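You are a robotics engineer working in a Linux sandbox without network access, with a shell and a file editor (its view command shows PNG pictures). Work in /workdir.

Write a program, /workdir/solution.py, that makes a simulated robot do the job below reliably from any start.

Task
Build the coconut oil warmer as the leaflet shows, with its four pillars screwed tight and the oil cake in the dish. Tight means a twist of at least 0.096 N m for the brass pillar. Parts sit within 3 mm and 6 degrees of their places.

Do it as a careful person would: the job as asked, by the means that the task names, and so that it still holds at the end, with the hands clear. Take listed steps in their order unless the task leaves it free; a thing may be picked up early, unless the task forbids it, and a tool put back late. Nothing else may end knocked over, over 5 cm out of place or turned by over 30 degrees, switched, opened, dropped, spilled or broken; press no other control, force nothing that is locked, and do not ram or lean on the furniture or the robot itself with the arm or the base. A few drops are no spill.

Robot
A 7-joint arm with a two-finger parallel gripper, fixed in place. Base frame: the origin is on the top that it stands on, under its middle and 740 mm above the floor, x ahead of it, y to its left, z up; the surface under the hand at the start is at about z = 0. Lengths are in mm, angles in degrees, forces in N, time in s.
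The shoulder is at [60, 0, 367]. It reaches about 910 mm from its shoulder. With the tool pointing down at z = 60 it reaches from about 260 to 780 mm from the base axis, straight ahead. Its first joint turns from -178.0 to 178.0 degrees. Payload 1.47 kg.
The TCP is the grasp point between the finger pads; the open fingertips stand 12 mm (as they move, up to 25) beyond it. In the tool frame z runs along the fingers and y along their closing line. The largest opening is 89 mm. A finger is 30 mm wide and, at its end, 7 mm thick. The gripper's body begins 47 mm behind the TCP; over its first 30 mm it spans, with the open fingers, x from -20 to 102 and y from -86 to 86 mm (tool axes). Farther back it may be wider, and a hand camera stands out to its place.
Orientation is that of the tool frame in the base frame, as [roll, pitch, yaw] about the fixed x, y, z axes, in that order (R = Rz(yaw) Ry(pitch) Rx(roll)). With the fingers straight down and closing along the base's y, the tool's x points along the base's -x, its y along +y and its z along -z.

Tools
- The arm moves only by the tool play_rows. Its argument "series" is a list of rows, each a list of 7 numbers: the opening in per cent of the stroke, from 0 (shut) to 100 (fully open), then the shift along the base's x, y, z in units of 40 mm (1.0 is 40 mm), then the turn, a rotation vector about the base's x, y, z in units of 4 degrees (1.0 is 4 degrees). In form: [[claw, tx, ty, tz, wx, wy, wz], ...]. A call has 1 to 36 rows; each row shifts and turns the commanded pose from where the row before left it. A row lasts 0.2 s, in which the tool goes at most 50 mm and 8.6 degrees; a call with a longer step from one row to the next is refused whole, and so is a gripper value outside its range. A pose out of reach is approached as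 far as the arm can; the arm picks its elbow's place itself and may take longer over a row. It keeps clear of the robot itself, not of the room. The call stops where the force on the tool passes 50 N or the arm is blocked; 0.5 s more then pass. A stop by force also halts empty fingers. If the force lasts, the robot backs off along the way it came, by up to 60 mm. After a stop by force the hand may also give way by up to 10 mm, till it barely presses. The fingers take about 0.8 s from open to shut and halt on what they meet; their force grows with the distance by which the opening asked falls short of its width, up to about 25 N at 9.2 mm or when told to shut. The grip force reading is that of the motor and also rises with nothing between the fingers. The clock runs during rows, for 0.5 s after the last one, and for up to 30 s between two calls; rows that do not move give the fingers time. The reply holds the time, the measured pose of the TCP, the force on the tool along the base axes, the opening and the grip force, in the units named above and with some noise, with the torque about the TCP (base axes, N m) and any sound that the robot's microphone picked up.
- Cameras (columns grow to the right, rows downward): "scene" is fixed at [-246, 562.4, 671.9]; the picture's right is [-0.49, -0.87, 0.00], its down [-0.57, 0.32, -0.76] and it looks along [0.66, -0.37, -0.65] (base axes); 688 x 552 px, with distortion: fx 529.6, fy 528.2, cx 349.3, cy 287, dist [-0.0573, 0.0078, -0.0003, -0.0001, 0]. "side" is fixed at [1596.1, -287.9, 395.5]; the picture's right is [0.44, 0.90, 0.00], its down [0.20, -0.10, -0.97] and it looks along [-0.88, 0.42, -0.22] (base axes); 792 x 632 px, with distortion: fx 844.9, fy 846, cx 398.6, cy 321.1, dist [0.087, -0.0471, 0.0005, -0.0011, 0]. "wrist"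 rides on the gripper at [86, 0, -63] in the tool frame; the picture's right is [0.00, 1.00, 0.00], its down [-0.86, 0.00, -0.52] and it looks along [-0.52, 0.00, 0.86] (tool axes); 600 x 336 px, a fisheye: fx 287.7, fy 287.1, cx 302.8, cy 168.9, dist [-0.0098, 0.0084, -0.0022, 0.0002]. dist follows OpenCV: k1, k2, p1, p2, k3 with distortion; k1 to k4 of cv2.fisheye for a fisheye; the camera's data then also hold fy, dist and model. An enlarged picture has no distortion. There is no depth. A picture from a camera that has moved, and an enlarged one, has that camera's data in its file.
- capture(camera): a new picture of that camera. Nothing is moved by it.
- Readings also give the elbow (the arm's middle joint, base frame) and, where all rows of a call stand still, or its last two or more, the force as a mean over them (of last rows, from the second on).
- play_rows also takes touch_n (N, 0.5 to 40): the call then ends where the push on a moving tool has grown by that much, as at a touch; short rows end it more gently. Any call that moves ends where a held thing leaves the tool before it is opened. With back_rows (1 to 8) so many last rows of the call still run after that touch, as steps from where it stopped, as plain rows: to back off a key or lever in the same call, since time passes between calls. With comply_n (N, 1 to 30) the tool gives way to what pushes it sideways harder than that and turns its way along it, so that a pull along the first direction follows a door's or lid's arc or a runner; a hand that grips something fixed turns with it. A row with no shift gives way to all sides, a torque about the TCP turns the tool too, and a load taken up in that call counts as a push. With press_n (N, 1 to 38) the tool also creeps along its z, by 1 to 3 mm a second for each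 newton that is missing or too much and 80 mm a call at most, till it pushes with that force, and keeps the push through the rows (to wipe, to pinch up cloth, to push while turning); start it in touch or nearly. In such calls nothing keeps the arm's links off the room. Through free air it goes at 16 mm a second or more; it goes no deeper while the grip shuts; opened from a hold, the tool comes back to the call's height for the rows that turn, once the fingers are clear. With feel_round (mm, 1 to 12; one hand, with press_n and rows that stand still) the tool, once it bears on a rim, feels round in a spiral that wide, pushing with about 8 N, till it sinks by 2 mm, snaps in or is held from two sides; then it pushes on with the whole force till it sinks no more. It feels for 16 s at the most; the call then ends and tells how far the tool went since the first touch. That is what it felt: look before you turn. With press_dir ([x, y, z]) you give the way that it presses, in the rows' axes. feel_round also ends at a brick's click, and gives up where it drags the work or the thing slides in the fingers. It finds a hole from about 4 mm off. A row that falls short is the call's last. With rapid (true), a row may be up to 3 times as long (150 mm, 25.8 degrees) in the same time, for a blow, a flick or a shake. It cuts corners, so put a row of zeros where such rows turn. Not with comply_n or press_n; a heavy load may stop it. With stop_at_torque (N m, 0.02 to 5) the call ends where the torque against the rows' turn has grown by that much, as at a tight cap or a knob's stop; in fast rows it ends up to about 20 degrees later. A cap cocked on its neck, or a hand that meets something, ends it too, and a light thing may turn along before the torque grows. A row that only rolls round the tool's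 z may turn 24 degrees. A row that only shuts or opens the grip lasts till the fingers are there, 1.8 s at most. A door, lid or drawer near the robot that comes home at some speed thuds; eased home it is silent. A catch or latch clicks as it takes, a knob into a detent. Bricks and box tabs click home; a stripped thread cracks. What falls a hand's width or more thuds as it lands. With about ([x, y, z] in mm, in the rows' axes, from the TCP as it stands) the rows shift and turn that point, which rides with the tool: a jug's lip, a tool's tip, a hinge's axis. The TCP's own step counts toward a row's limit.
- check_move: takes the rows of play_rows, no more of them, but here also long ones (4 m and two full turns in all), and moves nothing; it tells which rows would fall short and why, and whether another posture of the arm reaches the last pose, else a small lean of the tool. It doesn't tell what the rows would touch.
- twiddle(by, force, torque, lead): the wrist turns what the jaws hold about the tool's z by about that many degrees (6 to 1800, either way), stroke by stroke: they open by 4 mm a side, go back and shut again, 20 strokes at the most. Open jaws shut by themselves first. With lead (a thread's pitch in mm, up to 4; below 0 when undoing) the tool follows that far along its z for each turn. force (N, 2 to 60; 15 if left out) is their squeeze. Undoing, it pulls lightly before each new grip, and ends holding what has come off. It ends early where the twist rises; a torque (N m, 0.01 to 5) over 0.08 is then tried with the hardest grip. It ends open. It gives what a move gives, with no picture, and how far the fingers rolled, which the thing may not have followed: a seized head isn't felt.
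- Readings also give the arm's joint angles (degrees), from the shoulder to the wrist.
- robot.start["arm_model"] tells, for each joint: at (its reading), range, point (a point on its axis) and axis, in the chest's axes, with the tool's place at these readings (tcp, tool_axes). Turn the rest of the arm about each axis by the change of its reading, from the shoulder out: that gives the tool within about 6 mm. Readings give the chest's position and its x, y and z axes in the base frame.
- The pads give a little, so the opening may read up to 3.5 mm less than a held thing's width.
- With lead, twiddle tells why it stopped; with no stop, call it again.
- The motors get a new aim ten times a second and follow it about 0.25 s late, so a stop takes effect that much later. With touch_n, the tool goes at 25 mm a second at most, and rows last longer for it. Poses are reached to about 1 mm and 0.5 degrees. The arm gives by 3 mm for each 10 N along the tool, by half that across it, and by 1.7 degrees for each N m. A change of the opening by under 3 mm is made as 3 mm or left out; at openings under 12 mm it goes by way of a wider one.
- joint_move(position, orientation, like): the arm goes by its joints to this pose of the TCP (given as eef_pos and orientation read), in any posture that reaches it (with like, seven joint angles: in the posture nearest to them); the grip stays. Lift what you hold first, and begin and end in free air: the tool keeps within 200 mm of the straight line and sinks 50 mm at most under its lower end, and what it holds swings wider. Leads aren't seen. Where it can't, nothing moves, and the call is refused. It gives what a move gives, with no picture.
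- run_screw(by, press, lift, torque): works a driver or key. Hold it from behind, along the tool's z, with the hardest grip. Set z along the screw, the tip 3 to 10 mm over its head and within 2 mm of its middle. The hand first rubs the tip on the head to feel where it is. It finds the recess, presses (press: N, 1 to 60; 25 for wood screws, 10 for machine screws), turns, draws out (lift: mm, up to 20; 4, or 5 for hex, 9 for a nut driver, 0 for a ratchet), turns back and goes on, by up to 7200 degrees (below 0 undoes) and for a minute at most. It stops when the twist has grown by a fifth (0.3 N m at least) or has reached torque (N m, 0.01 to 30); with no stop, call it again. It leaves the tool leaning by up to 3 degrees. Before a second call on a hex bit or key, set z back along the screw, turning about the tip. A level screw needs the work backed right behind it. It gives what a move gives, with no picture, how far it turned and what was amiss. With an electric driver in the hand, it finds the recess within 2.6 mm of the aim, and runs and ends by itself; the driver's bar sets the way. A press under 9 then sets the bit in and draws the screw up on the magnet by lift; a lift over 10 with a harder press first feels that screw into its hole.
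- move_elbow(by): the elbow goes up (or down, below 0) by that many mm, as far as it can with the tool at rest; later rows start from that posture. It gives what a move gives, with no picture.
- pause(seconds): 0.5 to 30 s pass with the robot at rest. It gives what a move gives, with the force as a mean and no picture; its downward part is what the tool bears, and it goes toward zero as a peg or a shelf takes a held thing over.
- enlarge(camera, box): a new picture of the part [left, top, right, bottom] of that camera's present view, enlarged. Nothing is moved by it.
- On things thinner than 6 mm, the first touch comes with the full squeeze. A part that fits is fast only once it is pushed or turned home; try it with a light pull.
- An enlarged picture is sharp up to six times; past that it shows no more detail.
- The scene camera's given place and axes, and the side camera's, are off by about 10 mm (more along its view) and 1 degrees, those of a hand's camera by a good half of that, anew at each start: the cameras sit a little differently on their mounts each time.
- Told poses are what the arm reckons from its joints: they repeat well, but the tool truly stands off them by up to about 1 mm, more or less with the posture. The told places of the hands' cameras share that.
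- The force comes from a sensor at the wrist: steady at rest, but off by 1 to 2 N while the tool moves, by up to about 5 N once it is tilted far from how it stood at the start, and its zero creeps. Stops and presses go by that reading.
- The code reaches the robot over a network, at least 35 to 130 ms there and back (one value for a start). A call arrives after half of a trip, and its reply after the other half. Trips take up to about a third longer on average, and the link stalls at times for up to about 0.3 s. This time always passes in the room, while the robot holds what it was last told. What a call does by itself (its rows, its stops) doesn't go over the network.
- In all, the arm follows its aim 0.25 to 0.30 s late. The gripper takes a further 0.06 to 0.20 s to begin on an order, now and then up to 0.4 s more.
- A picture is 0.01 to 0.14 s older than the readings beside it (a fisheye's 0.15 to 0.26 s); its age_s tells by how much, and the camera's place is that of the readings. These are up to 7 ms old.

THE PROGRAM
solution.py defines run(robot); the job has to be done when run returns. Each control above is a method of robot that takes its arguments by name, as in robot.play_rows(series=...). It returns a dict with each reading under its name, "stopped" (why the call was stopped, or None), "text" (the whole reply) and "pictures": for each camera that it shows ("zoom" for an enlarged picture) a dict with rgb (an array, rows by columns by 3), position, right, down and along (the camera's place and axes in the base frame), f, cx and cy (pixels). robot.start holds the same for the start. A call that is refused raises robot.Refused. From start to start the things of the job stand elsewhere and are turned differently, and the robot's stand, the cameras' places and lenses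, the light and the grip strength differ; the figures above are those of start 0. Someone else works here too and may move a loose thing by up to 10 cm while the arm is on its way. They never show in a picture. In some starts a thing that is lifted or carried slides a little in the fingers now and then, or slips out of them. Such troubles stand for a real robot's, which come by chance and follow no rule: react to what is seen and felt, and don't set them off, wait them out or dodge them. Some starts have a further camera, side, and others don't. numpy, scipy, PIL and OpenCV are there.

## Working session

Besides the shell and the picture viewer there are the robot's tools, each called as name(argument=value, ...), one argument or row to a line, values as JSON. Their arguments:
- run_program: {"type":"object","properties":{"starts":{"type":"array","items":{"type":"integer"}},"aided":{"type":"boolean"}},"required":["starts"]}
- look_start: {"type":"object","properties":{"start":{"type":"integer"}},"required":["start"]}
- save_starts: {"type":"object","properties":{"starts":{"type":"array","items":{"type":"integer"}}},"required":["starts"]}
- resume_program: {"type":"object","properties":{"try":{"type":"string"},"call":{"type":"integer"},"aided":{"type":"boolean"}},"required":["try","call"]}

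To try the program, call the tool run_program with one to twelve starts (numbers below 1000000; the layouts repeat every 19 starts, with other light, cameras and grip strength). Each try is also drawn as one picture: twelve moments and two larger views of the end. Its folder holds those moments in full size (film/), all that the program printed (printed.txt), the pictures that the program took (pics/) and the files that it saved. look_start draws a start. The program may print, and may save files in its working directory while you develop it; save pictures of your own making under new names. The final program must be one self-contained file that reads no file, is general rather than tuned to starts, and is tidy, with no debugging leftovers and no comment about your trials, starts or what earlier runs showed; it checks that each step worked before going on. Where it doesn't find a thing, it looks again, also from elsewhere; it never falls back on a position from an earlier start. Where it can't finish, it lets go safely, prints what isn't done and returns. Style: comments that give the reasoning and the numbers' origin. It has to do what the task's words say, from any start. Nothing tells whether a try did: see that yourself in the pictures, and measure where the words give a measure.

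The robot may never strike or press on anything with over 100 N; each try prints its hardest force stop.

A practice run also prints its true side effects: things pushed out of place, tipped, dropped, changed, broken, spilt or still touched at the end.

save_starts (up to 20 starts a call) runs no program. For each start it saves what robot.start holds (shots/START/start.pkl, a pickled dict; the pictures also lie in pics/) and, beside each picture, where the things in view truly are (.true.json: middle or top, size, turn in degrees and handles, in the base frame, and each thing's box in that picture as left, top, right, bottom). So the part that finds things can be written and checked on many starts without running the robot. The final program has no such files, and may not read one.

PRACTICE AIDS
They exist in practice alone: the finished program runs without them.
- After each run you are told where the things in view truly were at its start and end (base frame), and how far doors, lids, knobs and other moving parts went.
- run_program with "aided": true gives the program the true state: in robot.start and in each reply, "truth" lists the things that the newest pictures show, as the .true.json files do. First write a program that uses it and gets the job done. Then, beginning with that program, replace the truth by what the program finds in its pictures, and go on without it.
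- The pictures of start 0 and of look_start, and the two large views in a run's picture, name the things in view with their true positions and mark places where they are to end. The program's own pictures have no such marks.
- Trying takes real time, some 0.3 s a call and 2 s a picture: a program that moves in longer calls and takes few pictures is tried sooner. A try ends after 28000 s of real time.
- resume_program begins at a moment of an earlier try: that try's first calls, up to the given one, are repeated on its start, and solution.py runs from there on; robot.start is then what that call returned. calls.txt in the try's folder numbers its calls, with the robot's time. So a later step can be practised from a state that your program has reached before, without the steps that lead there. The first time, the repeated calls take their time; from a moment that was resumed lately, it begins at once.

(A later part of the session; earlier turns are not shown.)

```bash
cd /workdir/runs; sed -n '/advance lid DONE/,$p' 019_start23/log.txt | grep -vE "fit (slate|rack)" | cut -c8-150 | head -70
```

```text
#577 advance lid DONE off [0.32 0.41 0.  ] (4s)
#578 choose_grasp dipper [309.  39. 118.   4.  -0.  -0.] open 36 theta 0 (1s)
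   #583 fit dipper 0.76 d [0.68 0.94 0.  ] rot [ 0.56 -0.39 -0.  ] at [298.9 196.6   5. ]
   #592 fit dipper HELD 0.81 d [-1.16  0.1   0.  ] rot [ 0.2  -0.68 -0.  ] at [297.  194.9  34.4]
#592 pick dipper [307.  39. 148.   4.   1.   0.] w19.6 g28.4 e11 (20s)
#593 choose_seating dipper [353.  -1. 134.   1.   1.  -0.] fall 0  (1s)
   #599 fit dipper HELD 0.87 d [-0.33 -0.06  0.48] rot [ 0.    0.03 -0.  ] at [412.5  -4.1  99.6]
   #608 play_rows {'touch_n': 4} eef_pos: [412.1, -4.2, 133.9] | wrist_force: [0.6, 0.5, 0.4] | width: 19.6 | stopped in row 23: TOUCH
#608 lower dipper True off [ 0.16 -0.01 -0.6 ] lean 0.2 F [0.6, 0.5, 0.4] (19s)
   #614 fit dipper 0.87 d [0.49 0.28 0.  ] rot [ 0.39 -0.23 -0.  ] at [413.7  -3.9  20. ]
#614 advance dipper DONE off [ 0.69 -0.21  0.  ] (5s)
#615 choose_grasp brush [273.  48. 126.  -5.  -0.  -0.] open 32 theta 0 (1s)
   #620 fit brush 0.96 d [0.77 0.83 0.  ] rot [ 0.62 -0.48  0.  ] at [243.2 203.4   5. ]
   #629 fit brush HELD 0.88 d [4.61 0.3  2.72] rot [-0.24  4.34 -0.  ] at [246.4 206.1  32.4]
#629 pick brush [271.  48. 156.  -5.   1.  -0.] w15.6 g27.6 e28 (20s)
#630 choose_seating brush [424.   1. 144.  -1.  -4.   0.] fall 0  (0s)
   #637 fit brush HELD 0.96 d [-3.7  -0.54 -6.25] rot [ 0.71 -5.58 -0.  ] at [476.2   8.6 106.9]
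#639 choose_seating brush [415.   1. 137.  -1.   1.  -0.] fall 0  (1s)
   #643 fit brush HELD 0.97 d [ 0.2   0.07 -0.42] rot [-0.01 -0.09  0.  ] at [478.2   8.7 100.2]
   #652 play_rows {'touch_n': 4} eef_pos: [473.9, 9.0, 140.8] | wrist_force: [0.6, 0.4, 0.5] | width: 15.6 | stopped in row 19: TOUCH
   #653 play_rows {'press_n': 8, 'feel_round': 3, 'press_dir': [0, 0, -1]} eef_pos: [477.9, 10.2, 138.5] | wrist_force: [0.4, 0.8, 8.2] | width
#653 lower brush True off [4.56 1.56 1.73] lean 0.3 F [0.4, 0.8, 8.2] (61s)
   #660 fit brush 0.92 d [2.87 1.68 0.  ] rot [ 2.45 -2.02  0.  ] at [483.8   8.6  20. ]
#661 choose_grasp brush [418.   1. 141.  -0.  -2.   0.] open 32 theta 5 (1s)
   #665 fit brush 0.88 d [0.8  0.65 2.81] rot [-0.32  0.13  0.  ] at [484.7   8.4  22.9]
   #675 fit brush HELD 0.86 d [ 1.28 -0.21  0.33] rot [ 0.42 -0.03 -0.  ] at [483.4   8.3  52. ]
#675 pick brush [418.   1. 173.  -0.  -2.   0.] w15.6 g28.0 e1 (17s)
#676 choose_seating brush [421.   1. 142.  -1.  -5.  -0.] fall 0  (1s)
   #680 fit brush HELD 0.96 d [-3.26 -0.1  -1.02] rot [ 0.11 -2.73 -0.  ] at [476.4   8.3 101. ]
#682 choose_seating brush [418.   1. 140.  -1.  -2.  -0.] fall 0  (1s)
   #686 fit brush HELD 0.96 d [ 0.06  0.02 -0.17] rot [ 0.   -0.03 -0.  ] at [478.3   9.1 100.6]
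   #695 play_rows {'touch_n': 4} eef_pos: [476.9, 9.1, 144.1] | wrist_force: [0.7, 0.2, 0.5] | width: 15.6 | stopped in row 19: TOUCH
   #696 play_rows {'press_n': 8, 'feel_round': 3, 'press_dir': [0, 0, -1]} eef_pos: [480.9, 9.0, 141.9] | wrist_force: [0.4, 0.9, 6.9] | width:
#696 lower brush True off [4.97 0.67 1.7 ] lean 0.5 F [0.4, 0.9, 6.9] (57s)
   #703 fit brush 0.72 d [2.54 1.79 0.  ] rot [ 2.46 -2.12  0.  ] at [483.5   8.4  20. ]
#704 choose_grasp brush [418.   1. 141.  -1.  -2.  -0.] open 32 theta 5 (1s)
   #708 fit brush 0.94 d [-1.07 -1.2   4.14] rot [-1.94  1.75 -0.  ] at [481.7   8.4  24. ]
   #716 fit brush HELD 0.88 d [ 3.78 -0.06  1.39] rot [0.32 2.12 0.  ] at [483.8   8.4  52.7]
#716 pick brush [420.   1. 175.  -1.  -5.   0.] w15.6 g28.2 e1 (17s)
#717 choose_seating brush [422.   1. 142.  -1.  -7.  -0.] fall 0  (0s)
   #721 fit brush HELD 0.96 d [-3.65 -0.2  -0.95] rot [ 0.18 -3.04 -0.  ] at [475.1   8.5 101.2]
#723 choose_seating brush [419.   1. 141.  -1.  -4.  -0.] fall 0  (1s)
   #727 fit brush HELD 0.93 d [ 0.08  0.01 -0.19] rot [-0.   -0.03 -0.  ] at [478.8   8.4 100. ]
   #733 play_rows {'touch_n': 4} eef_pos: [477.4, 8.6, 144.7] | wrist_force: [0.8, 0.5, 0.5] | width: 15.6 | stopped in row 20: TOUCH
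   #734 play_rows {'press_n': 8, 'feel_round': 3, 'press_dir': [0, 0, -1]} eef_pos: [481.7, 9.0, 142.4] | wrist_force: [0.3, 1.1, 8.0] | width:
#734 lower brush True off [4.56 0.7  1.67] lean 0.3 F [0.3, 1.1, 8.0] (60s)
   #741 fit brush 0.93 d [2.94 1.81 0.  ] rot [ 2.38 -2.04 -0.  ] at [483.9   8.2  20. ]
#742 choose_grasp brush [419.   1. 141.  -0.  -2.  -0.] open 32 theta 5 (1s)
   #746 fit brush 0.84 d [0.75 0.41 2.8 ] rot [-0.31  0.2  -0.  ] at [484.6   7.9  22.8]
   #757 fit brush HELD 0.90 d [-1.88  0.3  -1.29] rot [ 0.19 -2.82 -0.  ] at [480.5   7.7  53.7]
#757 pick brush [418.   1. 174.   0.  -2.  -0.] w15.6 g27.8 e1 (25s)
#758 choose_seating brush [417.   1. 140.  -0.  -2.  -0.] fall 0  (1s)
   #762 fit brush HELD 0.94 d [-0.15  0.05  0.09] rot [-0.03 -0.05 -0.  ] at [479.1   8.2  99.7]
   #768 play_rows {'touch_n': 4} eef_pos: [476.2, 8.9, 144.4] | wrist_force: [0.7, 0.2, 0.4] | width: 15.6 | stopped in row 21: TOUCH
   #769 play_rows {'press_n': 8, 'feel_round': 3, 'press_dir': [0, 0, -1]} eef_pos: [479.3, 8.9, 142.7] | wrist_force: [0.9, 1.3, 7.3] | width:
#769 lower brush True off [4.14 1.1  2.13] lean 0.5 F [0.9, 1.3, 7.3] (60s)
   #776 fit brush 0.93 d [3.   1.69 0.  ] rot [ 2.4  -2.16 -0.  ] at [483.9   8.6  20. ]
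#777 choose_grasp brush [418.   1. 141.  -1.  -2.  -0.] open 32 theta 5 (1s)
   #781 fit brush 0.84 d [0.79 0.51 2.58] rot [-0.27  0.25 -0.  ] at [484.6   8.3  22.6]
   #789 fit brush HELD 0.89 d [ 0.5  -0.23  0.19] rot [ 0.37 -0.37 -0.  ] at [483.2   7.9  51.7]
#789 pick brush [418.   1. 173.  -0.  -2.  -0.] w15.6 g28.0 e0 (18s)
#790 choose_seating brush [420.   1. 142.  -1.  -5.  -0.] fall 0  (0s)
   #794 fit brush HELD 0.96 d [-3.21 -0.19 -1.06] rot [ 0.18 -2.68  0.  ] at [475.9   8.8 101.2]
   #800 play_rows {'touch_n': 4} eef_pos: [475.8, 9.0, 143.9] | wrist_force: [0.7, 0.4, 0.7] | width: 15.6 | stopped in row 20: TOUCH
   #801 play_rows {'press_n': 8, 'feel_round': 3, 'press_dir': [0, 0, -1]} eef_pos: [479.3, 8.9, 142.0] | wrist_force: [0.6, 1.4, 6.8] | width:
#801 lower brush True off [4.33 0.32 1.82] lean 0.4 F [0.6, 1.4, 6.8] (55s)
   #808 fit brush 0.93 d [ 2.68  1.95 -0.  ] rot [ 2.45 -2.2  -0.  ] at [483.8   8.1  20. ]
#809 choose_grasp brush [418.   1. 141.  -0.  -2.  -0.] open 32 theta 5 (0s)
   #813 fit brush 0.86 d [0.94 0.67 2.9 ] rot [-0.28  0.17 -0.  ] at [484.7   7.8  23. ]
   #821 fit brush HELD 0.85 d [ 0.96 -0.34  0.31] rot [ 0.45 -0.04  0.  ] at [483.5   7.8  52.4]
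```

```bash
cd /workdir/dev; ls; wc -l p?.py tail.py; cat mk.sh; cat p1.py
```

```text
b1.py
b2.py
b3.py
base0.pkl
base1.pkl
base2.pkl
c1.py
e1.py
e2.py
e3.py
e4.py
ed.py
final.py
g1.py
g10.py
g2.py
g3.py
g4.py
g5.py
g6.py
g7.py
g8.py
g9.py
geo.py
lib0.py
m1.py
mk.sh
mkres.py
mont.py
p1.py
p2.py
p3.py
p4.py
p4_old.py
p5.py
res.py
s1.py
s2.py
s3.py
sh.py
t1.py
t2.py
t3.py
t4.py
t5.py
t6.py
t7.py
t8.py
tail.py
tr.py
x.py
x1.py
x2.py
x3.py
  285 p1.py
  387 p2.py
  180 p3.py
  354 p4.py
  433 p5.py
   68 tail.py
 1707 total
cd /workdir/dev; cat p1.py p2.py p3.py p4.py p5.py > final.py; if [ "$1" = final ]; then cp final.py ../solution.py; else cat final.py tail.py $1 > ../solution.py; fi; python3 -c "exec(open('final.py').read())"
"""Builds the coconut oil warmer, guided by the wrist camera and the wrist's force sensor.

Every part is described by a few upright solids. The same solids give the edges that are
fitted to enlarged pictures, tell what hides what, and keep the hand clear of things.
The parts fit with about 1 mm of play, so the camera's mount is first measured on the
slate, and each part is looked at before it is gripped, in the fingers and once let go.

Lengths are in mm and angles in degrees. A pose is a 4 x 4 matrix in the base frame.
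"""
import contextlib
import heapq
import itertools

import cv2
import numpy as np
from scipy.optimize import least_squares
from scipy.sparse.csgraph import dijkstra
from scipy.spatial.transform import Rotation


class Trouble(Exception):
    """A step went wrong in a way that a new attempt may mend."""


# ------------------------------------------------------------------------------ poses

inverse = np.linalg.inv


def shift(x=0.0, y=0.0, z=0.0):
    pose = np.eye(4)
    pose[:3, 3] = x, y, z
    return pose


def turn(x=0.0, y=0.0, z=0.0):
    """The pose that turns by this rotation vector."""
    pose = np.eye(4)
    pose[:3, :3] = cv2.Rodrigues(np.radians([float(x), float(y), float(z)]))[0]
    return pose


def nudge(change):
    """Three shifts and a rotation vector as a pose."""
    return shift(*change[:3]) @ turn(*change[3:])


def turn_between(start, end):
    return Rotation.from_matrix(end[:3, :3] @ start[:3, :3].T).as_rotvec(degrees=True)


def apart(one, other):
    return np.linalg.norm(one[:3, 3] - other[:3, 3])


def carry(pose, points):
    return points @ pose[:3, :3].T + pose[:3, 3]


def heading(vector):
    return np.degrees(np.arctan2(vector[1], vector[0]))


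def toward(angle):
    return np.array([np.cos(np.radians(angle)), np.sin(np.radians(angle)), 0.0])


def wrap(angle):
    return (angle + 180) % 360 - 180


def lean(pose):
    """How far a part's axis is from upright."""
    return np.degrees(np.arccos(np.clip(pose[2, 2], -1, 1)))


def ramp(value, low, high):
    return np.clip((value - low) / (high - low), 0, 1)


# ------------------------------------------------------------------------------ parts

class Solid:
    """An upright prism between two heights, with round holes (x, y, radius) through it.

    `size` is a radius or the two half lengths of an oblong. A solid that is not `sharp`
    only stands for a volume: no edges of it are looked for. A `rim` shows all round.
    """

    def __init__(self, size, low, high, at=(0, 0), bore=0, holes=(), sharp=True, rim=False):
        self.size, self.low, self.high, self.sharp, self.rim = size, low, high, sharp, rim
        self.at = np.array(at, float)
        self.holes = [(*at, bore)] if bore else holes
        self.radius = np.linalg.norm(size)

    def footprint(self, points):
        """Signed distance from the ground plan, holes left aside."""
        x, y = points[..., 0] - self.at[0], points[..., 1] - self.at[1]
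        if np.isscalar(self.size):
            return np.hypot(x, y) - self.size
        return self._meet(np.abs(x) - self.size[0], np.abs(y) - self.size[1])

    def distance(self, points):
        side = self.footprint(points)
        for x, y, radius in self.holes:
            side = np.maximum(side, radius - np.hypot(points[..., 0] - x, points[..., 1] - y))
        height = points[..., 2]
        return self._meet(side, np.maximum(self.low - height, height - self.high))

    @staticmethod
    def _meet(a, b):
        return np.hypot(np.maximum(a, 0), np.maximum(b, 0)) + np.minimum(np.maximum(a, b), 0)

    def _walls(self):
        """Points round the ground plan and its holes, each with its outward normal."""
        circles = [(x, y, radius, -1) for x, y, radius in self.holes]
        if np.isscalar(self.size):
            circles.append((*self.at, self.size, 1))
        else:
            for axis, side in itertools.product((0, 1), (1, -1)):
                normal, run = side * np.eye(2)[axis], np.eye(2)[1 - axis] * self.size
                steps = np.linspace(-0.94, 0.94, int(run.sum() / 2.5))[:, None]
                yield self.at + normal * self.size + steps * run, np.tile(normal, (len(steps), 1))
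        for x, y, radius, side in circles:
            angles = np.linspace(0, 2 * np.pi, int(8 + 2.2 * radius), endpoint=False)
            spokes = np.column_stack([np.cos(angles), np.sin(angles)])
            yield [x, y] + radius * spokes, side * spokes

    def skin(self):
        """Points all over the outer wall, no more than 10 mm apart."""
        ring = np.vstack([points for points, _ in self._walls()])[::2]
        heights = np.linspace(self.low, self.high, int((self.high - self.low) / 10) + 2)
        return np.vstack([np.column_stack([ring, np.full(len(ring), z)]) for z in heights])

    def contour(self, eye):
        """Points and tangents of the edges where the surface turns away from the eye.

        Edges between two faces in sight are left out, since chamfers blur them.
        """
        points, normals = (np.vstack(part) for part in zip(*self._walls()))
        facing = ((eye[:2] - points) * normals).sum(1) > 0
        tangents = np.column_stack([-normals[:, 1], normals[:, 0], np.zeros(len(points))])
        for height, cap_seen in ((self.high, eye[2] > self.high), (self.low, eye[2] < self.low)):
            keep = (facing != cap_seen) | (self.rim and cap_seen)
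            yield np.column_stack([points[keep], np.full(keep.sum(), height)]), tangents[keep]
        away = np.linalg.norm(eye[:2] - self.at)
        if np.isscalar(self.size) and away > 2 * self.size:
            heights = np.arange(self.low + 2, self.high - 1, 4.0)[:, None]
            spread = np.degrees(np.arccos(self.size / away))
            for side in (spread, -spread):
                foot = [*self.at, 0] + self.size * toward(heading(eye[:2] - self.at) + side)
                yield foot + heights * [0, 0, 1], np.tile([0.0, 0, 1], (len(heights), 1))


# The parts' sizes, as measured in calibrated close-ups. A part's origin is the middle of
# its underside, except that the slate's is on the table and its x points at the sockets.
SLATE_TOP = 20.0
RING = (-28, 0)
CORNERS = [(46, 46), (46, -46), (-46, -46), (-46, 46)]
STUDS = [(RING[0] + x, y) for x, y in CORNERS]
SOCKETS = {"dipper": (80, -34), "brush": (80, 34)}      # as the leaflet's last picture shows
RACK_PLACES = [("pillar", -56, -28), ("pillar", 0, -28), ("pillar", 56, -28),
               ("pillar", -56, 28), ("brush", 0, 28), ("dipper", 56, 28)]
RACK_FLOOR = 5.0
REST_TOP = 12.0
SHAPES = {
    "slate": [Solid((105, 75), 3, 19), Solid(24.8, SLATE_TOP, 24, RING, bore=22.8)]
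    + [Solid(3, SLATE_TOP, 28.8, at) for at in STUDS]
    + [Solid(10.5, SLATE_TOP, 46, at, bore=7.5) for at in SOCKETS.values()],
    "rack": [Solid((80, 50), 0, 22)],
    # The plate lies on two strips, which may run along either of its sides.
    "rest": [Solid(size, 0, REST_TOP - 0.5, at, sharp=False) for side in (33, -33)
             for size, at in (((5, 64), (side, 0)), ((64, 5), (0, side)))],
    "pillar": [Solid(9, 0.4, 77.6), Solid(4, 78, 87.5), Solid(2.6, 87.5, 89, sharp=False)],
    "cup": [Solid(21.7, 1, 14, bore=20, rim=True), Solid(21, 0, 6, sharp=False)],
    "tealight": [Solid(18.3, 0.3, 17), Solid(17.7, 18, 18, rim=True)],
    "chimney": [Solid(29, 0, 56, bore=25.8, rim=True)],
    "plate": [Solid((59, 59), 0.7, 7.3, holes=[(0, 0, 23.2)] + [(*at, 4.8) for at in CORNERS])],
    "dish": [Solid(29, 11, 41.3, bore=25), Solid(22, 0, 10, sharp=False),
             Solid(28, 10.5, 14, sharp=False)],
    "cake": [Solid(20, 0.5, 17)],
    "lid": [Solid(24, 0, 5, sharp=False), Solid(29, 5, 8), Solid(18, 8, 11, sharp=False),
            Solid(8, 14, 28.5)],
    "dipper": [Solid(6.5, 0, 87), Solid(10.4, 87.8, 112.2), Solid(6, 84, 115, sharp=False)],
    "brush": [Solid(6.9, 0, 84), Solid(6.1, 84, 100.5), Solid(7.8, 102, 128, sharp=False)],
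    # The leaflet's frame lies in its leaning sheet: y runs up it, and its easel is below z = 0.
    "leaflet": [Solid((210, 153), 0, 0, (0, 153), rim=True),
                Solid((210, 153), -170, 0, (0, 153), sharp=False)],
    # The robot's own stand: the platform, the drum under it, the pole and the first link.
    "stand": [Solid((135, 169), 60, 100, (0, 51), sharp=False), Solid(130, 0, 60, sharp=False),
              Solid(34, 100, 1500, (-100, 180), sharp=False),
              Solid(68, 100, 430, (60, 0), sharp=False)],
}
LEAFLET_LEAN = 30.0


class Thing:
    """A shape and its pose. What stands on another thing, or is held, moves with it."""

    def __init__(self, kind, pose=None, on=None):
        self.kind, self.on, self.local = kind, on, pose
        self.last_seen, self.likely = None, []      # where to look for it, should it get lost
        self.solids = SHAPES.get(kind, [])
        self.radius = max([np.linalg.norm(s.at) + s.radius for s in self.solids], default=0)
        self.height = max([s.high for s in self.solids], default=0)
        self.round = all(np.isscalar(solid.size) for solid in self.solids)

    @property
    def pose(self):
        """None while it isn't known where the thing is."""
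        if self.on is None or self.local is None:
            return self.local
        return None if self.on.pose is None else self.on.pose @ self.local

    def put(self, pose, on=None):
        self.on = on
        self.local = pose if on is None else inverse(on.pose) @ pose

    def lose(self):
        self.last_seen = self.middle()
        self.put(None)

    def rides(self, other):
        return self is other or (self.on is not None and self.on.rides(other))

    def middle(self):
        return carry(self.pose, np.array([0, 0, self.height / 2]))

    def skin(self):
        return np.vstack([solid.skin() for solid in self.solids])


def clearance(things, points, limit=60.0):
    """Each point's distance from the nearest of the things, up to a limit."""
    nearest = np.full(points.shape[:-1], limit)
    for thing in things:
        local = carry(inverse(thing.pose), points)
        near = np.hypot(local[..., 0], local[..., 1]) < thing.radius + limit
        near &= local[..., 2] < thing.height + limit
        if thing.solids and near.any():
            distances = np.min([solid.distance(local[near]) for solid in thing.solids], 0)
            nearest[near] = np.minimum(nearest[near], distances)
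    return nearest


# ------------------------------------------------------------------------------ the hand

OPEN = 88.8
CAMERA = shift(86.3, 0, -63.5) @ turn(y=-31.16) @ turn(z=90)      # as told, in the tool frame


def crank_angle(opening):
    """The fingers ride on 55 mm cranks, which stand straight at an opening of 17.9 mm."""
    return np.arcsin((opening / 2 - 8.94) / 55)


def fingertip(opening):
    """How far the fingertips stand beyond the TCP: 12 mm when open, 25 at the most."""
    return 55 * np.cos(crank_angle(opening)) - 30


def hand_balls(opening):
    """The hand as rows of x, y, z and radius in the tool frame, after its pictures."""
    def block(radius, *spans):
        axes = [np.linspace(a, b, int(np.ceil(abs(b - a) / max(5, radius))) + 1) for a, b in spans]
        return [(*centre, radius) for centre in itertools.product(*axes)]

    def rod(radius, start, end):
        count = int(np.linalg.norm(np.subtract(end, start)) / radius) + 2
        return [(*centre, radius) for centre in np.linspace(start, end, count)]

    face, tip = opening / 2, fingertip(opening)
    bend = crank_angle(opening) + np.radians(29.5)
    knuckle = (0, 35 + 50 * np.sin(bend), -90.7 + 50 * np.cos(bend))
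    half = (block(2, (-13, 13), (face + 2, face + 5), (tip - 8, tip - 2))
            + block(6.5, (-9, 9), (face + 6.5, face + 6.5), (tip - 40, tip - 15))
            + block(10, (-6, 6), (face + 11, face + 11), (tip - 46, tip - 46))
            + rod(10, (0, face + 11, tip - 46), knuckle) + rod(10, knuckle, (0, 35, -90.7))
            + block(10, (-11, 11), (8, 42), (-57, -57))
            + block(20, (-9, 9), (15, 31), (-90, -90)) + block(20, (-18, 18), (14, 28), (-130, -130))
            + block(15, (-41, -41), (5, 5), (-110, -100)))
    half = np.array(half)
    middle = rod(12, (78, 0, -73), (38, 0, -128)) + [(*CAMERA[:3, 3], 19)]
    return np.vstack([half, half * [1, -1, 1, 1], middle, rod(45, (0, 0, -170), (0, 0, -260))])
```

```bash
cd /workdir/dev; cat p2.py
```

```text
# ------------------------------------------------------------------------------ pictures

class View:
    """A wrist picture. `mount` is the correction to the camera's told pose, in its own axes."""

    def __init__(self, picture, mount, balls):
        self.picture, self.mount, self.balls = picture, mount, balls
        self.told = told_pose(picture)
        self.rgb = cv2.GaussianBlur(picture["rgb"].astype(np.float32), (0, 0), 0.9)
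        self.slopes = [cv2.Sobel(self.rgb, -1, *order, scale=1 / 8) for order in ((1, 0), (0, 1))]
        # An edge must stand well out of the grain, which most of a picture consists of.
        self.slope = np.sqrt((self.slopes[0] ** 2 + self.slopes[1] ** 2).sum(2))
        self.least_slope = max(2.0, 3 * float(np.median(self.slope)))
        self._edge_distances = self._colours = None

    @property
    def eye(self):
        return (self.told @ self.mount)[:3, 3]

    def project(self, points):
        return project(self.picture, self.told @ self.mount, points)

    def inside(self, pixels):
        return ((pixels > 3) & (pixels < np.array(self.rgb.shape[1::-1]) - 4)).all(-1)

    def scale(self, point):
        """Pixels per mm at a point."""
        return self.picture["f"] / max(carry(inverse(self.told), point)[2], 30)

    def hidden(self, points, things):
        """Which of the points lie in or behind one of the things, or behind the hand."""
        lengths = np.linalg.norm(self.eye - points, axis=1)
        rays = (self.eye - points) / lengths[:, None]
        steps = np.r_[np.arange(0.5, 20), np.arange(20, 100, 2.5), np.arange(100, 520, 5.0)]
        marks = points + np.minimum(steps[:, None], lengths)[..., None] * rays
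        offsets = self.balls[:, None, :3] - points
        along = (offsets * rays).sum(2)
        near = (offsets ** 2).sum(2) - along ** 2 < (self.balls[:, 3:] + 1) ** 2
        # Balls within 35 mm of the lens stand for the camera itself.
        behind_hand = (near & (along > 0) & (along < lengths - 35)).any(0)
        return behind_hand | (clearance(things, marks, 1.0) < -0.1).any(0)

    def outline(self, things, others):
        """Points and tangents of those edges of the things that are in sight."""
        pieces = [(carry(thing.pose, points), tangents @ thing.pose[:3, :3].T)
                  for thing in things for solid in thing.solids if solid.sharp
                  for points, tangents in solid.contour(carry(inverse(thing.pose), self.eye))]
        points, tangents = (np.vstack(part) for part in zip(*pieces))
        keep = self.inside(self.project(points))
        keep[keep] = ~self.hidden(points[keep], things + others)
        return points[keep], tangents[keep]

    def normals(self, points, tangents):
        run = self.project(points + 0.1 * tangents) - self.project(points)
        return run[:, ::-1] * [1, -1] / (np.linalg.norm(run, axis=1, keepdims=True) + 1e-9)

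    def edge_distances(self):
        """For eight directions, each pixel's distance from an edge with that normal."""
        if self._edge_distances is None:
            channel = (self.slopes[0] ** 2 + self.slopes[1] ** 2).argmax(2)[..., None]
            dx, dy = (np.take_along_axis(slope, channel, 2)[..., 0] for slope in self.slopes)
            edges = cv2.Canny((16 * dx).astype(np.int16), (16 * dy).astype(np.int16),
                              10 * self.least_slope, 16 * self.least_slope, L2gradient=True) > 0
            angle = np.arctan2(dy, dx)
            masks = [edges & (np.abs(np.sin(angle - k * np.pi / 8)) < 0.36) for k in range(8)]
            self._edge_distances = np.array([
                cv2.distanceTransform((~mask).astype(np.uint8), cv2.DIST_L2, 3) for mask in masks])
        return self._edge_distances

    def misfit(self, points, tangents, placed, cap, distances):
        """For each placing of an outline, its mean distance from like edges, as a share of `cap`."""
        normals = self.normals(points, tangents)
        bins = np.round(np.arctan2(normals[:, 1], normals[:, 0]) / (np.pi / 8)).astype(int) % 8
        pixels = self.project(placed)
        seen = self.inside(pixels)
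        column, row = np.moveaxis(np.round(pixels * seen[..., None]).astype(int), 2, 0)
        return np.where(seen, np.minimum(distances[bins, row, column] / cap, 1), 1).mean(1)

    def snap(self, points, tangents, window):
        """Finds for each point the edge across its tangent, up to `window` pixels off.

        Returns the indices of the points that have one, the edges' pixels and the normals.
        """
        pixels, normals = self.project(points), self.normals(points, tangents)
        steps = np.arange(-window - 0.5, window + 0.6, 0.5)
        grid = (pixels[:, None] + steps[:, None] * normals[:, None]).astype(np.float32)
        dx, dy = (cv2.remap(slope, grid, None, cv2.INTER_CUBIC) for slope in self.slopes)
        nx, ny = normals[:, 0, None, None], normals[:, 1, None, None]
        across = np.linalg.norm(dx * nx + dy * ny, axis=2)
        aslant = np.linalg.norm(dx * ny - dy * nx, axis=2)[:, 1:-1]
        before, here, after = across[:, :-2], across[:, 1:-1], across[:, 2:]
        peak = (here > before) & (here >= after) & (here > self.least_slope) & (here > 2 * aslant)
        merit = peak * np.sqrt(here) * np.exp(-(steps[1:-1] / window) ** 2)
        found = np.flatnonzero(peak.any(1))
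        best = found, merit[found].argmax(1)
        vertex = 0.25 * (before[best] - after[best]) / (before[best] - 2 * here[best] + after[best])
        offsets = steps[1:-1][best[1]] + vertex
        return found, pixels[found] + offsets[:, None] * normals[found], normals[found]

    def colours(self):
        """Sorts the pixels into soft classes.

        Light and colour cast differ, so colours are logarithms of ratios, taken against the
        cream table nearby. Against it teal has 0.3 to 0.6 less red, brass, wood and amber
        0.1 to 0.9 more red or less blue, and white and grey things about 0.1 more blue.
        """
        if self._colours is None:
            log = np.log(self.rgb + 8)
            tone = np.dstack([log[..., 0] - log[..., 1], log[..., 1] - log[..., 2], log.mean(2)])
            busy = cv2.GaussianBlur(ramp(self.slope, 6, 14), (0, 0), 4)
            cream = (np.abs(tone - [0.03, 0.2, 5.3]) < [0.1, 0.16, 0.7]).all(2) & (busy < 0.03)
            level = np.median(tone[cream], 0) if cream.any() else tone.mean((0, 1))
            for spread in (40, 20):
                bare = (np.abs(tone - level) < [0.05, 0.06, 0.5]).all(2) & (busy < 0.03)
                total = cv2.GaussianBlur(tone * bare[..., None], (0, 0), spread)
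                share = cv2.GaussianBlur(bare.astype(np.float32), (0, 0), spread)[..., None]
                level = (total + 0.05 * level) / (share + 0.05)
            red, yellow, light = np.moveaxis(tone - level, 2, 0)
            teal = ramp(-red, 0.14, 0.26)
            warm = np.maximum(ramp(red, 0.05, 0.1), ramp(yellow, 0.14, 0.26))
            grey = np.maximum(ramp(-light, 0.25, 0.4) * ramp(-yellow, -0.03, 0.03),
                              ramp(-light, 0.8, 1.0)) * (1 - teal) * (1 - warm)
            white = ramp(-yellow, 0.025, 0.06) * ramp(light, -0.25, -0.1) * (1 - teal)
            self._colours = {"teal": teal, "warm": warm, "grey": grey, "white": white,
                             "table": (1 - teal) * (1 - warm) * (1 - grey) * (1 - white),
                             "print": ramp(busy, 0.1, 0.35)}
        return self._colours

    def share(self, colour, points):
        """How much of a colour class shows at each of a grid of points: -1 to 1, 0 out of sight."""
        share = 2 * self.colours()[colour].astype(np.float32) - 1
        return cv2.remap(share, self.project(points).astype(np.float32), None, cv2.INTER_LINEAR)

    def plan(self, colour, height):
        """A colour class laid out on MAP at a height."""
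        return self.share(colour, MAP + [0, 0, height])


def told_pose(picture):
    pose = shift(*picture["position"])
    axes = np.column_stack([picture[name] for name in ("right", "down", "along")])
    pose[:3, :3] = Rotation.from_matrix(axes).as_matrix()
    return pose


def project(lens, camera, points):
    local = carry(inverse(camera), points)
    flat = local[..., :2] / np.maximum(local[..., 2:], 1e-3)
    if lens.get("model") == "fisheye":
        radius = np.linalg.norm(flat, axis=-1, keepdims=True) + 1e-9
        angle = np.arctan(radius)
        flat *= angle * np.polyval([*lens["dist"][::-1], 1], angle ** 2) / radius
    return flat * [lens["f"], lens.get("fy", lens["f"])] + [lens["cx"], lens["cy"]]


# ------------------------------------------------------------------------------ finding things

# A plan of all that the arm can reach, in cells about two pixels of a wide picture across.
CELL = 5.0
MAP = np.dstack([*np.meshgrid(np.arange(-500, 1000, CELL), np.arange(-950, 950, CELL)),
                 np.zeros((380, 300))])

# How each loose thing looks from above: its colour, the heights between which it is as
# wide as its ground plan, that ground plan, and the turn after which it repeats.
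LOOKS = {"slate": ("grey", (3, 19), (105, 75), 180), "plate": ("grey", (12, 20), (59, 59), 90),
         "rack": ("warm", (0, 22), (80, 50), 180), "cup": ("warm", (0, 14), 21.5, 0),
         "chimney": ("warm", (3, 53), 30, 0), "dish": ("teal", (12, 42), 29, 0),
         "lid": ("teal", (5, 8), 29, 0), "tealight": ("white", (16, 18), 18, 0),
         "cake": ("white", (15, 17), 20, 0)}


def mean_over(plan, solid, yaw, inner, outer):
    """For each cell, the plan's mean over a band round a solid's ground plan put there."""
    reach = int((np.linalg.norm(solid.at) + solid.radius + max(outer, 0)) / CELL) + 1
    x, y = CELL * np.mgrid[-reach:reach + 1, -reach:reach + 1][::-1]
    distance = solid.footprint(carry(turn(z=-yaw), np.dstack([x, y, 0 * x])))
    band = ((distance > inner) & (distance < outer)).astype(np.float32)
    return cv2.filter2D(plan, -1, band / band.sum(), borderType=cv2.BORDER_CONSTANT)


def candidates(view, kind, count=3):
    """Poses at which a wide picture shows a patch of the kind's colour and size on the table."""
    colour, heights, size, period = LOOKS[kind]
    # Seen aslant a thing hides the table on one side at its foot, on the other at its top.
    own = np.min([view.plan(colour, height) for height in heights], 0)
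    table = np.max([view.plan("table", height) for height in heights], 0)
    solid, yaws = Solid(size, 0, 1), np.arange(0, max(period, 1), 6)
    scores = np.array([(1 + mean_over(own, solid, yaw, -9, -1))
                       * np.maximum(mean_over(table - own, solid, yaw, 5, 20), 0) / 4
                       for yaw in yaws])
    score, best_yaw = scores.max(0), yaws[scores.argmax(0)]
    for _ in range(count):
        cell = np.unravel_index(score.argmax(), score.shape)
        if score[cell] < 0.33:
            return
        yield shift(*MAP[cell]) @ turn(z=best_yaw[cell])
        score[np.linalg.norm(MAP - MAP[cell], axis=2) < solid.radius + 15] = -1


def colour_of(part):
    """Pillars, dipper and brush, which aren't looked for one by one at first, are all warm."""
    return LOOKS.get(part.kind, ["warm"])[0]


def stray_patches(view, part, slate, others):
    """Places where a wide picture shows the part's colour, and nothing known accounts for it."""
    stray = view.plan(colour_of(part), 12) > 0.2
    stray[stray] = np.linalg.norm(MAP[stray] - view.eye * [1, 1, 0], axis=1) < 520
    cells = MAP[stray] + [0, 0, 12]
    rays = (view.eye - cells) / (view.eye[2] - 12)
    # A part may lie on the slate, so only what stands above its top counts against that.
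    stray[stray] = ~(view.hidden(cells - 8 * rays, others) | view.hidden(cells + 9 * rays, [slate]))
    _, _, sizes, centres = cv2.connectedComponentsWithStats(stray.astype(np.uint8))
    areas = sizes[:, cv2.CC_STAT_AREA] * CELL ** 2
    full = 2 * part.radius * max(part.height, 2 * part.radius)
    places = [MAP[0, 0] + [*CELL * centre, 0] for centre, area in zip(centres, areas)
              if 0.15 * full < area < 2.5 * full]
    # Patches at the limit of the search may be scraps of the floor.
    return [place for place in places if np.linalg.norm((place - view.eye)[:2]) < 440]


def resting_poses(view, wide, part, others, place, reach):
    """The poses that best match a close-up, of all in which a fallen part may lie near a place.

    At each spot and in each attitude the part is let down on what is known to be there.
    Colours are read in the wide picture, which shows enough table to judge them by.
    """
    pitch = 2.5
    span = reach + np.hypot(part.radius, part.height / 2) + pitch
    run = np.arange(-span, span + pitch, pitch)
    levels = np.arange(0, 170, 2.0)
    columns = np.stack(np.meshgrid(place[0] + run, place[1] + run, levels, indexing="ij"), -1)
    ground = ((clearance(others, columns, 1.0) < 0.5) * levels).max(2)
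    offsets = np.array(list(itertools.product(np.arange(-reach, reach + 1, 4.0), repeat=2)))

    # Edges of what is known speak neither for nor against a pose.
    scale = view.scale(place)
    cap, distances = 4 * scale, view.edge_distances().copy()
    explained = np.zeros(distances.shape[1:], np.uint8)
    for pixel in view.project(view.outline(others, [])[0]):
        cv2.circle(explained, np.round(pixel).astype(int), int(2.5 * scale), 1, -1)
    distances[:, explained > 0] = np.maximum(distances[:, explained > 0], 0.6 * cap)

    leans = (0, 15, 30, 50, 72, 90, 108, 130, 155, 180) if part.round else (0, 14, 30)
    attitudes = [turn(z=yaw) @ turn(y=angle) @ turn(z=spin) for angle in leans
                 for yaw in np.linspace(0, 360, int((36 if part.round else 20) * np.sin(np.radians(angle))) + 1, False)
                 for spin in ([0] if part.round else range(0, 90, 8))]
    skin, trials = part.skin() - [0, 0, part.height / 2], []
    for attitude in attitudes:
        turned = carry(attitude, skin)
        cells = np.round((offsets[:, None] + turned[:, :2] + span) / pitch).astype(int)
        heights = (ground[cells[..., 0], cells[..., 1]] - turned[:, 2]).max(1)
        middles = np.column_stack([place[:2] + offsets, heights])
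        centre = np.median(middles, 0)
        model = Thing(part.kind, shift(*centre) @ attitude @ shift(z=-part.height / 2))
        points, tangents = (array[::len(array) // 60 + 1] for array in view.outline([model], []))
        if len(points) > 15:
            costs = view.misfit(points, tangents, points + (middles - centre)[:, None], cap, distances)
            body = middles[:, None] + 0.7 * turned[::len(turned) // 30 + 1]
            costs -= 0.25 * wide.share(colour_of(part), body).mean(1)
            trials.append((costs.min(), shift(*middles[costs.argmin()] - centre) @ model.pose))
    poses = []
    for _, pose in sorted(trials, key=lambda trial: trial[0]):
        if all(apart(pose, other) > 15 or pose[:3, 2] @ other[:3, 2] < 0.93 for other in poses):
            poses.append(pose)
    return poses[:6]


def find_leaflet(views, others):
    """The leaflet's pose in wide pictures, or None.

    Trials are made wherever a leaning sheet would show print, with bare table before it.
    """
    def summed(colour, height):
        return sum(view.plan(colour, height) for view in views)

    slope = np.tan(np.radians(LEAFLET_LEAN))
    terms = [(summed("table", 0), Solid((200, 12), 0, 1, (0, -18)), 0.6),
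             (summed("table", 8), Solid((200, 6), 0, 1, (0, 10)), -1.0),
             (summed("print", 300), Solid((200, 10), 0, 1, (0, 300 * slope)), -0.5),
             (1.0 * (clearance(others, MAP + [0, 0, 8]) < 0), Solid((205, 80), 0, 1, (0, 85)), -30.0)]
    for height in (40, 130, 220):
        printed = summed("print", height) - summed("table", height)
        terms.append((printed, Solid((205, 15), 0, 1, (0, height * slope)), 0.6))
        terms += [(printed, Solid((15, 15), 0, 1, (x, height * slope)), -0.15) for x in (-230, 230)]
    peaks = []
    for yaw in range(0, 360, 6):
        score = sum(weight * mean_over(plan, solid, yaw, -99, 0) for plan, solid, weight in terms)
        peaks.append((score.max(), yaw, MAP[np.unravel_index(score.argmax(), score.shape)]))

    # An outline finds edges anywhere in the print, but only the right one has none outside it.
    along = np.linspace(0.05, 0.95, 20)
    border = np.array([(x, 306 * t, 0) for t in along for x in (-232, 232)]
                      + [(420 * t - 210, y, z) for t in along for y, z in ((328, 0), (-11, 19))])
    trials = [(18, None)]       # right poses score 25 or more, wrong ones about 10 at most
    for _, yaw, foot in sorted(peaks, key=lambda peak: -peak[0])[:10]:
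        pivot = shift(*foot) @ turn(z=yaw)
        leaflet = Thing("leaflet", pivot @ turn(x=90 - LEAFLET_LEAN))
        for view in views:
            support = match(view, leaflet, [], others, [30, 30, 0, 0, 0, 5], pivot)
            outside = carry(leaflet.pose, border)
            calm = -view.share("print", outside[None])[0] * ~view.hidden(outside, others)
            trials.append((support * calm.sum(), leaflet.pose))
    return max(trials, key=lambda trial: trial[0])[1]


def match(view, thing, riders, others, reach, pivot=None):
    """Moves a thing, with what rides on it, till its edges lie on those in a picture.

    `reach` is how far it may be off: three shifts and three turns, in the axes of `pivot`
    (its own pose if none is given). Returns the share of its edge points that are borne out.
    """
    reach, group = np.array(reach, float), [thing] + riders
    pivot = thing.pose if pivot is None else pivot
    start, scale = thing.pose, view.scale(thing.middle())

    def motion(change):
        return pivot @ nudge(change) @ inverse(pivot)

    # First a grid of poses is tried, as fine as some thousands of them allow.
    points, tangents = view.outline(group, others)
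    if len(points) < 15:
        return 0.0
    thinned = slice(None, None, len(points) // 120 + 1)
    points, tangents = points[thinned], tangents[thinned]
    lever = np.radians(np.linalg.norm(points - pivot[:3, 3], axis=1).mean())
    travel, pitch = reach * [1, 1, 1, lever, lever, lever], 1.0
    while np.prod(2 * np.round(travel / pitch) + 1) > 12000:
        pitch *= 1.1
    counts = np.round(travel / pitch).astype(int)
    axes = [np.arange(-n, n + 1) * far / max(n, 1) for n, far in zip(counts, reach)]
    shifts = np.array(list(itertools.product(*axes[:3])))
    cap, trials = 1.5 * pitch * scale, []
    for angles in itertools.product(*axes[3:]):
        placed = carry(motion([0, 0, 0, *angles]), points) + (shifts @ pivot[:3, :3].T)[:, None]
        costs = view.misfit(points, tangents, placed, cap, view.edge_distances())
        trials.append((costs.min(), [*shifts[costs.argmin()], *angles]))
    change, free = np.array(min(trials)[1]), reach > 0

    # Then the best of them is refined by least squares, in ever narrower windows.
    tolerance = max(1.3, 0.45 * scale)
    for window in (max(cap, 3 * tolerance), 2 * tolerance, 1.3 * tolerance):
        thing.put(motion(change) @ start, thing.on)
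        points, tangents = view.outline(group, others)
        if len(points) < 15:
            return 0.0
        found, pixels, normals = view.snap(points, tangents, window)
        anchors = carry(inverse(motion(change)), points[found])

        def errors(values):
            change[free] = values
            misses = ((view.project(carry(motion(change), anchors)) - pixels) * normals).sum(1)
            return np.r_[misses, 0.3 * values / reach[free]]

        result = least_squares(errors, change[free], loss="cauchy", f_scale=window / 4)
        misses = errors(result.x)[:len(found)]
    thing.put(motion(change) @ start, thing.on)
    return float((np.abs(misses) < tolerance).sum() / len(points))


def measure_mount(sightings, slate):
    """The camera's mount, from pictures of the slate, each with the pose that fits it there.

    The slate lies flat and still, so one mount and one pose must explain them all.
    Returns the mount and the worst picture's median miss in mm, and sets the slate's pose.
    """
    edges = []
    for view, pose in sightings:
        slate.put(pose)
        points, tangents = view.outline([slate], [])
        found, pixels, normals = view.snap(points, tangents, 2.5)
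        edges.append((view, carry(inverse(pose), points[found]), pixels, normals))
    start = shift(*pose[:2, 3]) @ turn(z=heading(pose[:, 0]))

    def misses(values):
        slate.put(start @ nudge([values[6], values[7], 0, 0, 0, values[8]]))
        for view, points, pixels, normals in edges:
            seen = project(view.picture, view.told @ nudge(values[:6]), carry(slate.pose, points))
            yield ((seen - pixels) * normals).sum(1) / view.scale(start[:3, 3])

    values = np.zeros(9)
    for loss in ("linear", "cauchy"):
        values = least_squares(lambda v: np.concatenate(list(misses(v))), values,
                               loss=loss, f_scale=0.3).x
    return nudge(values[:6]), max(np.median(np.abs(miss)) for miss in misses(values))
```

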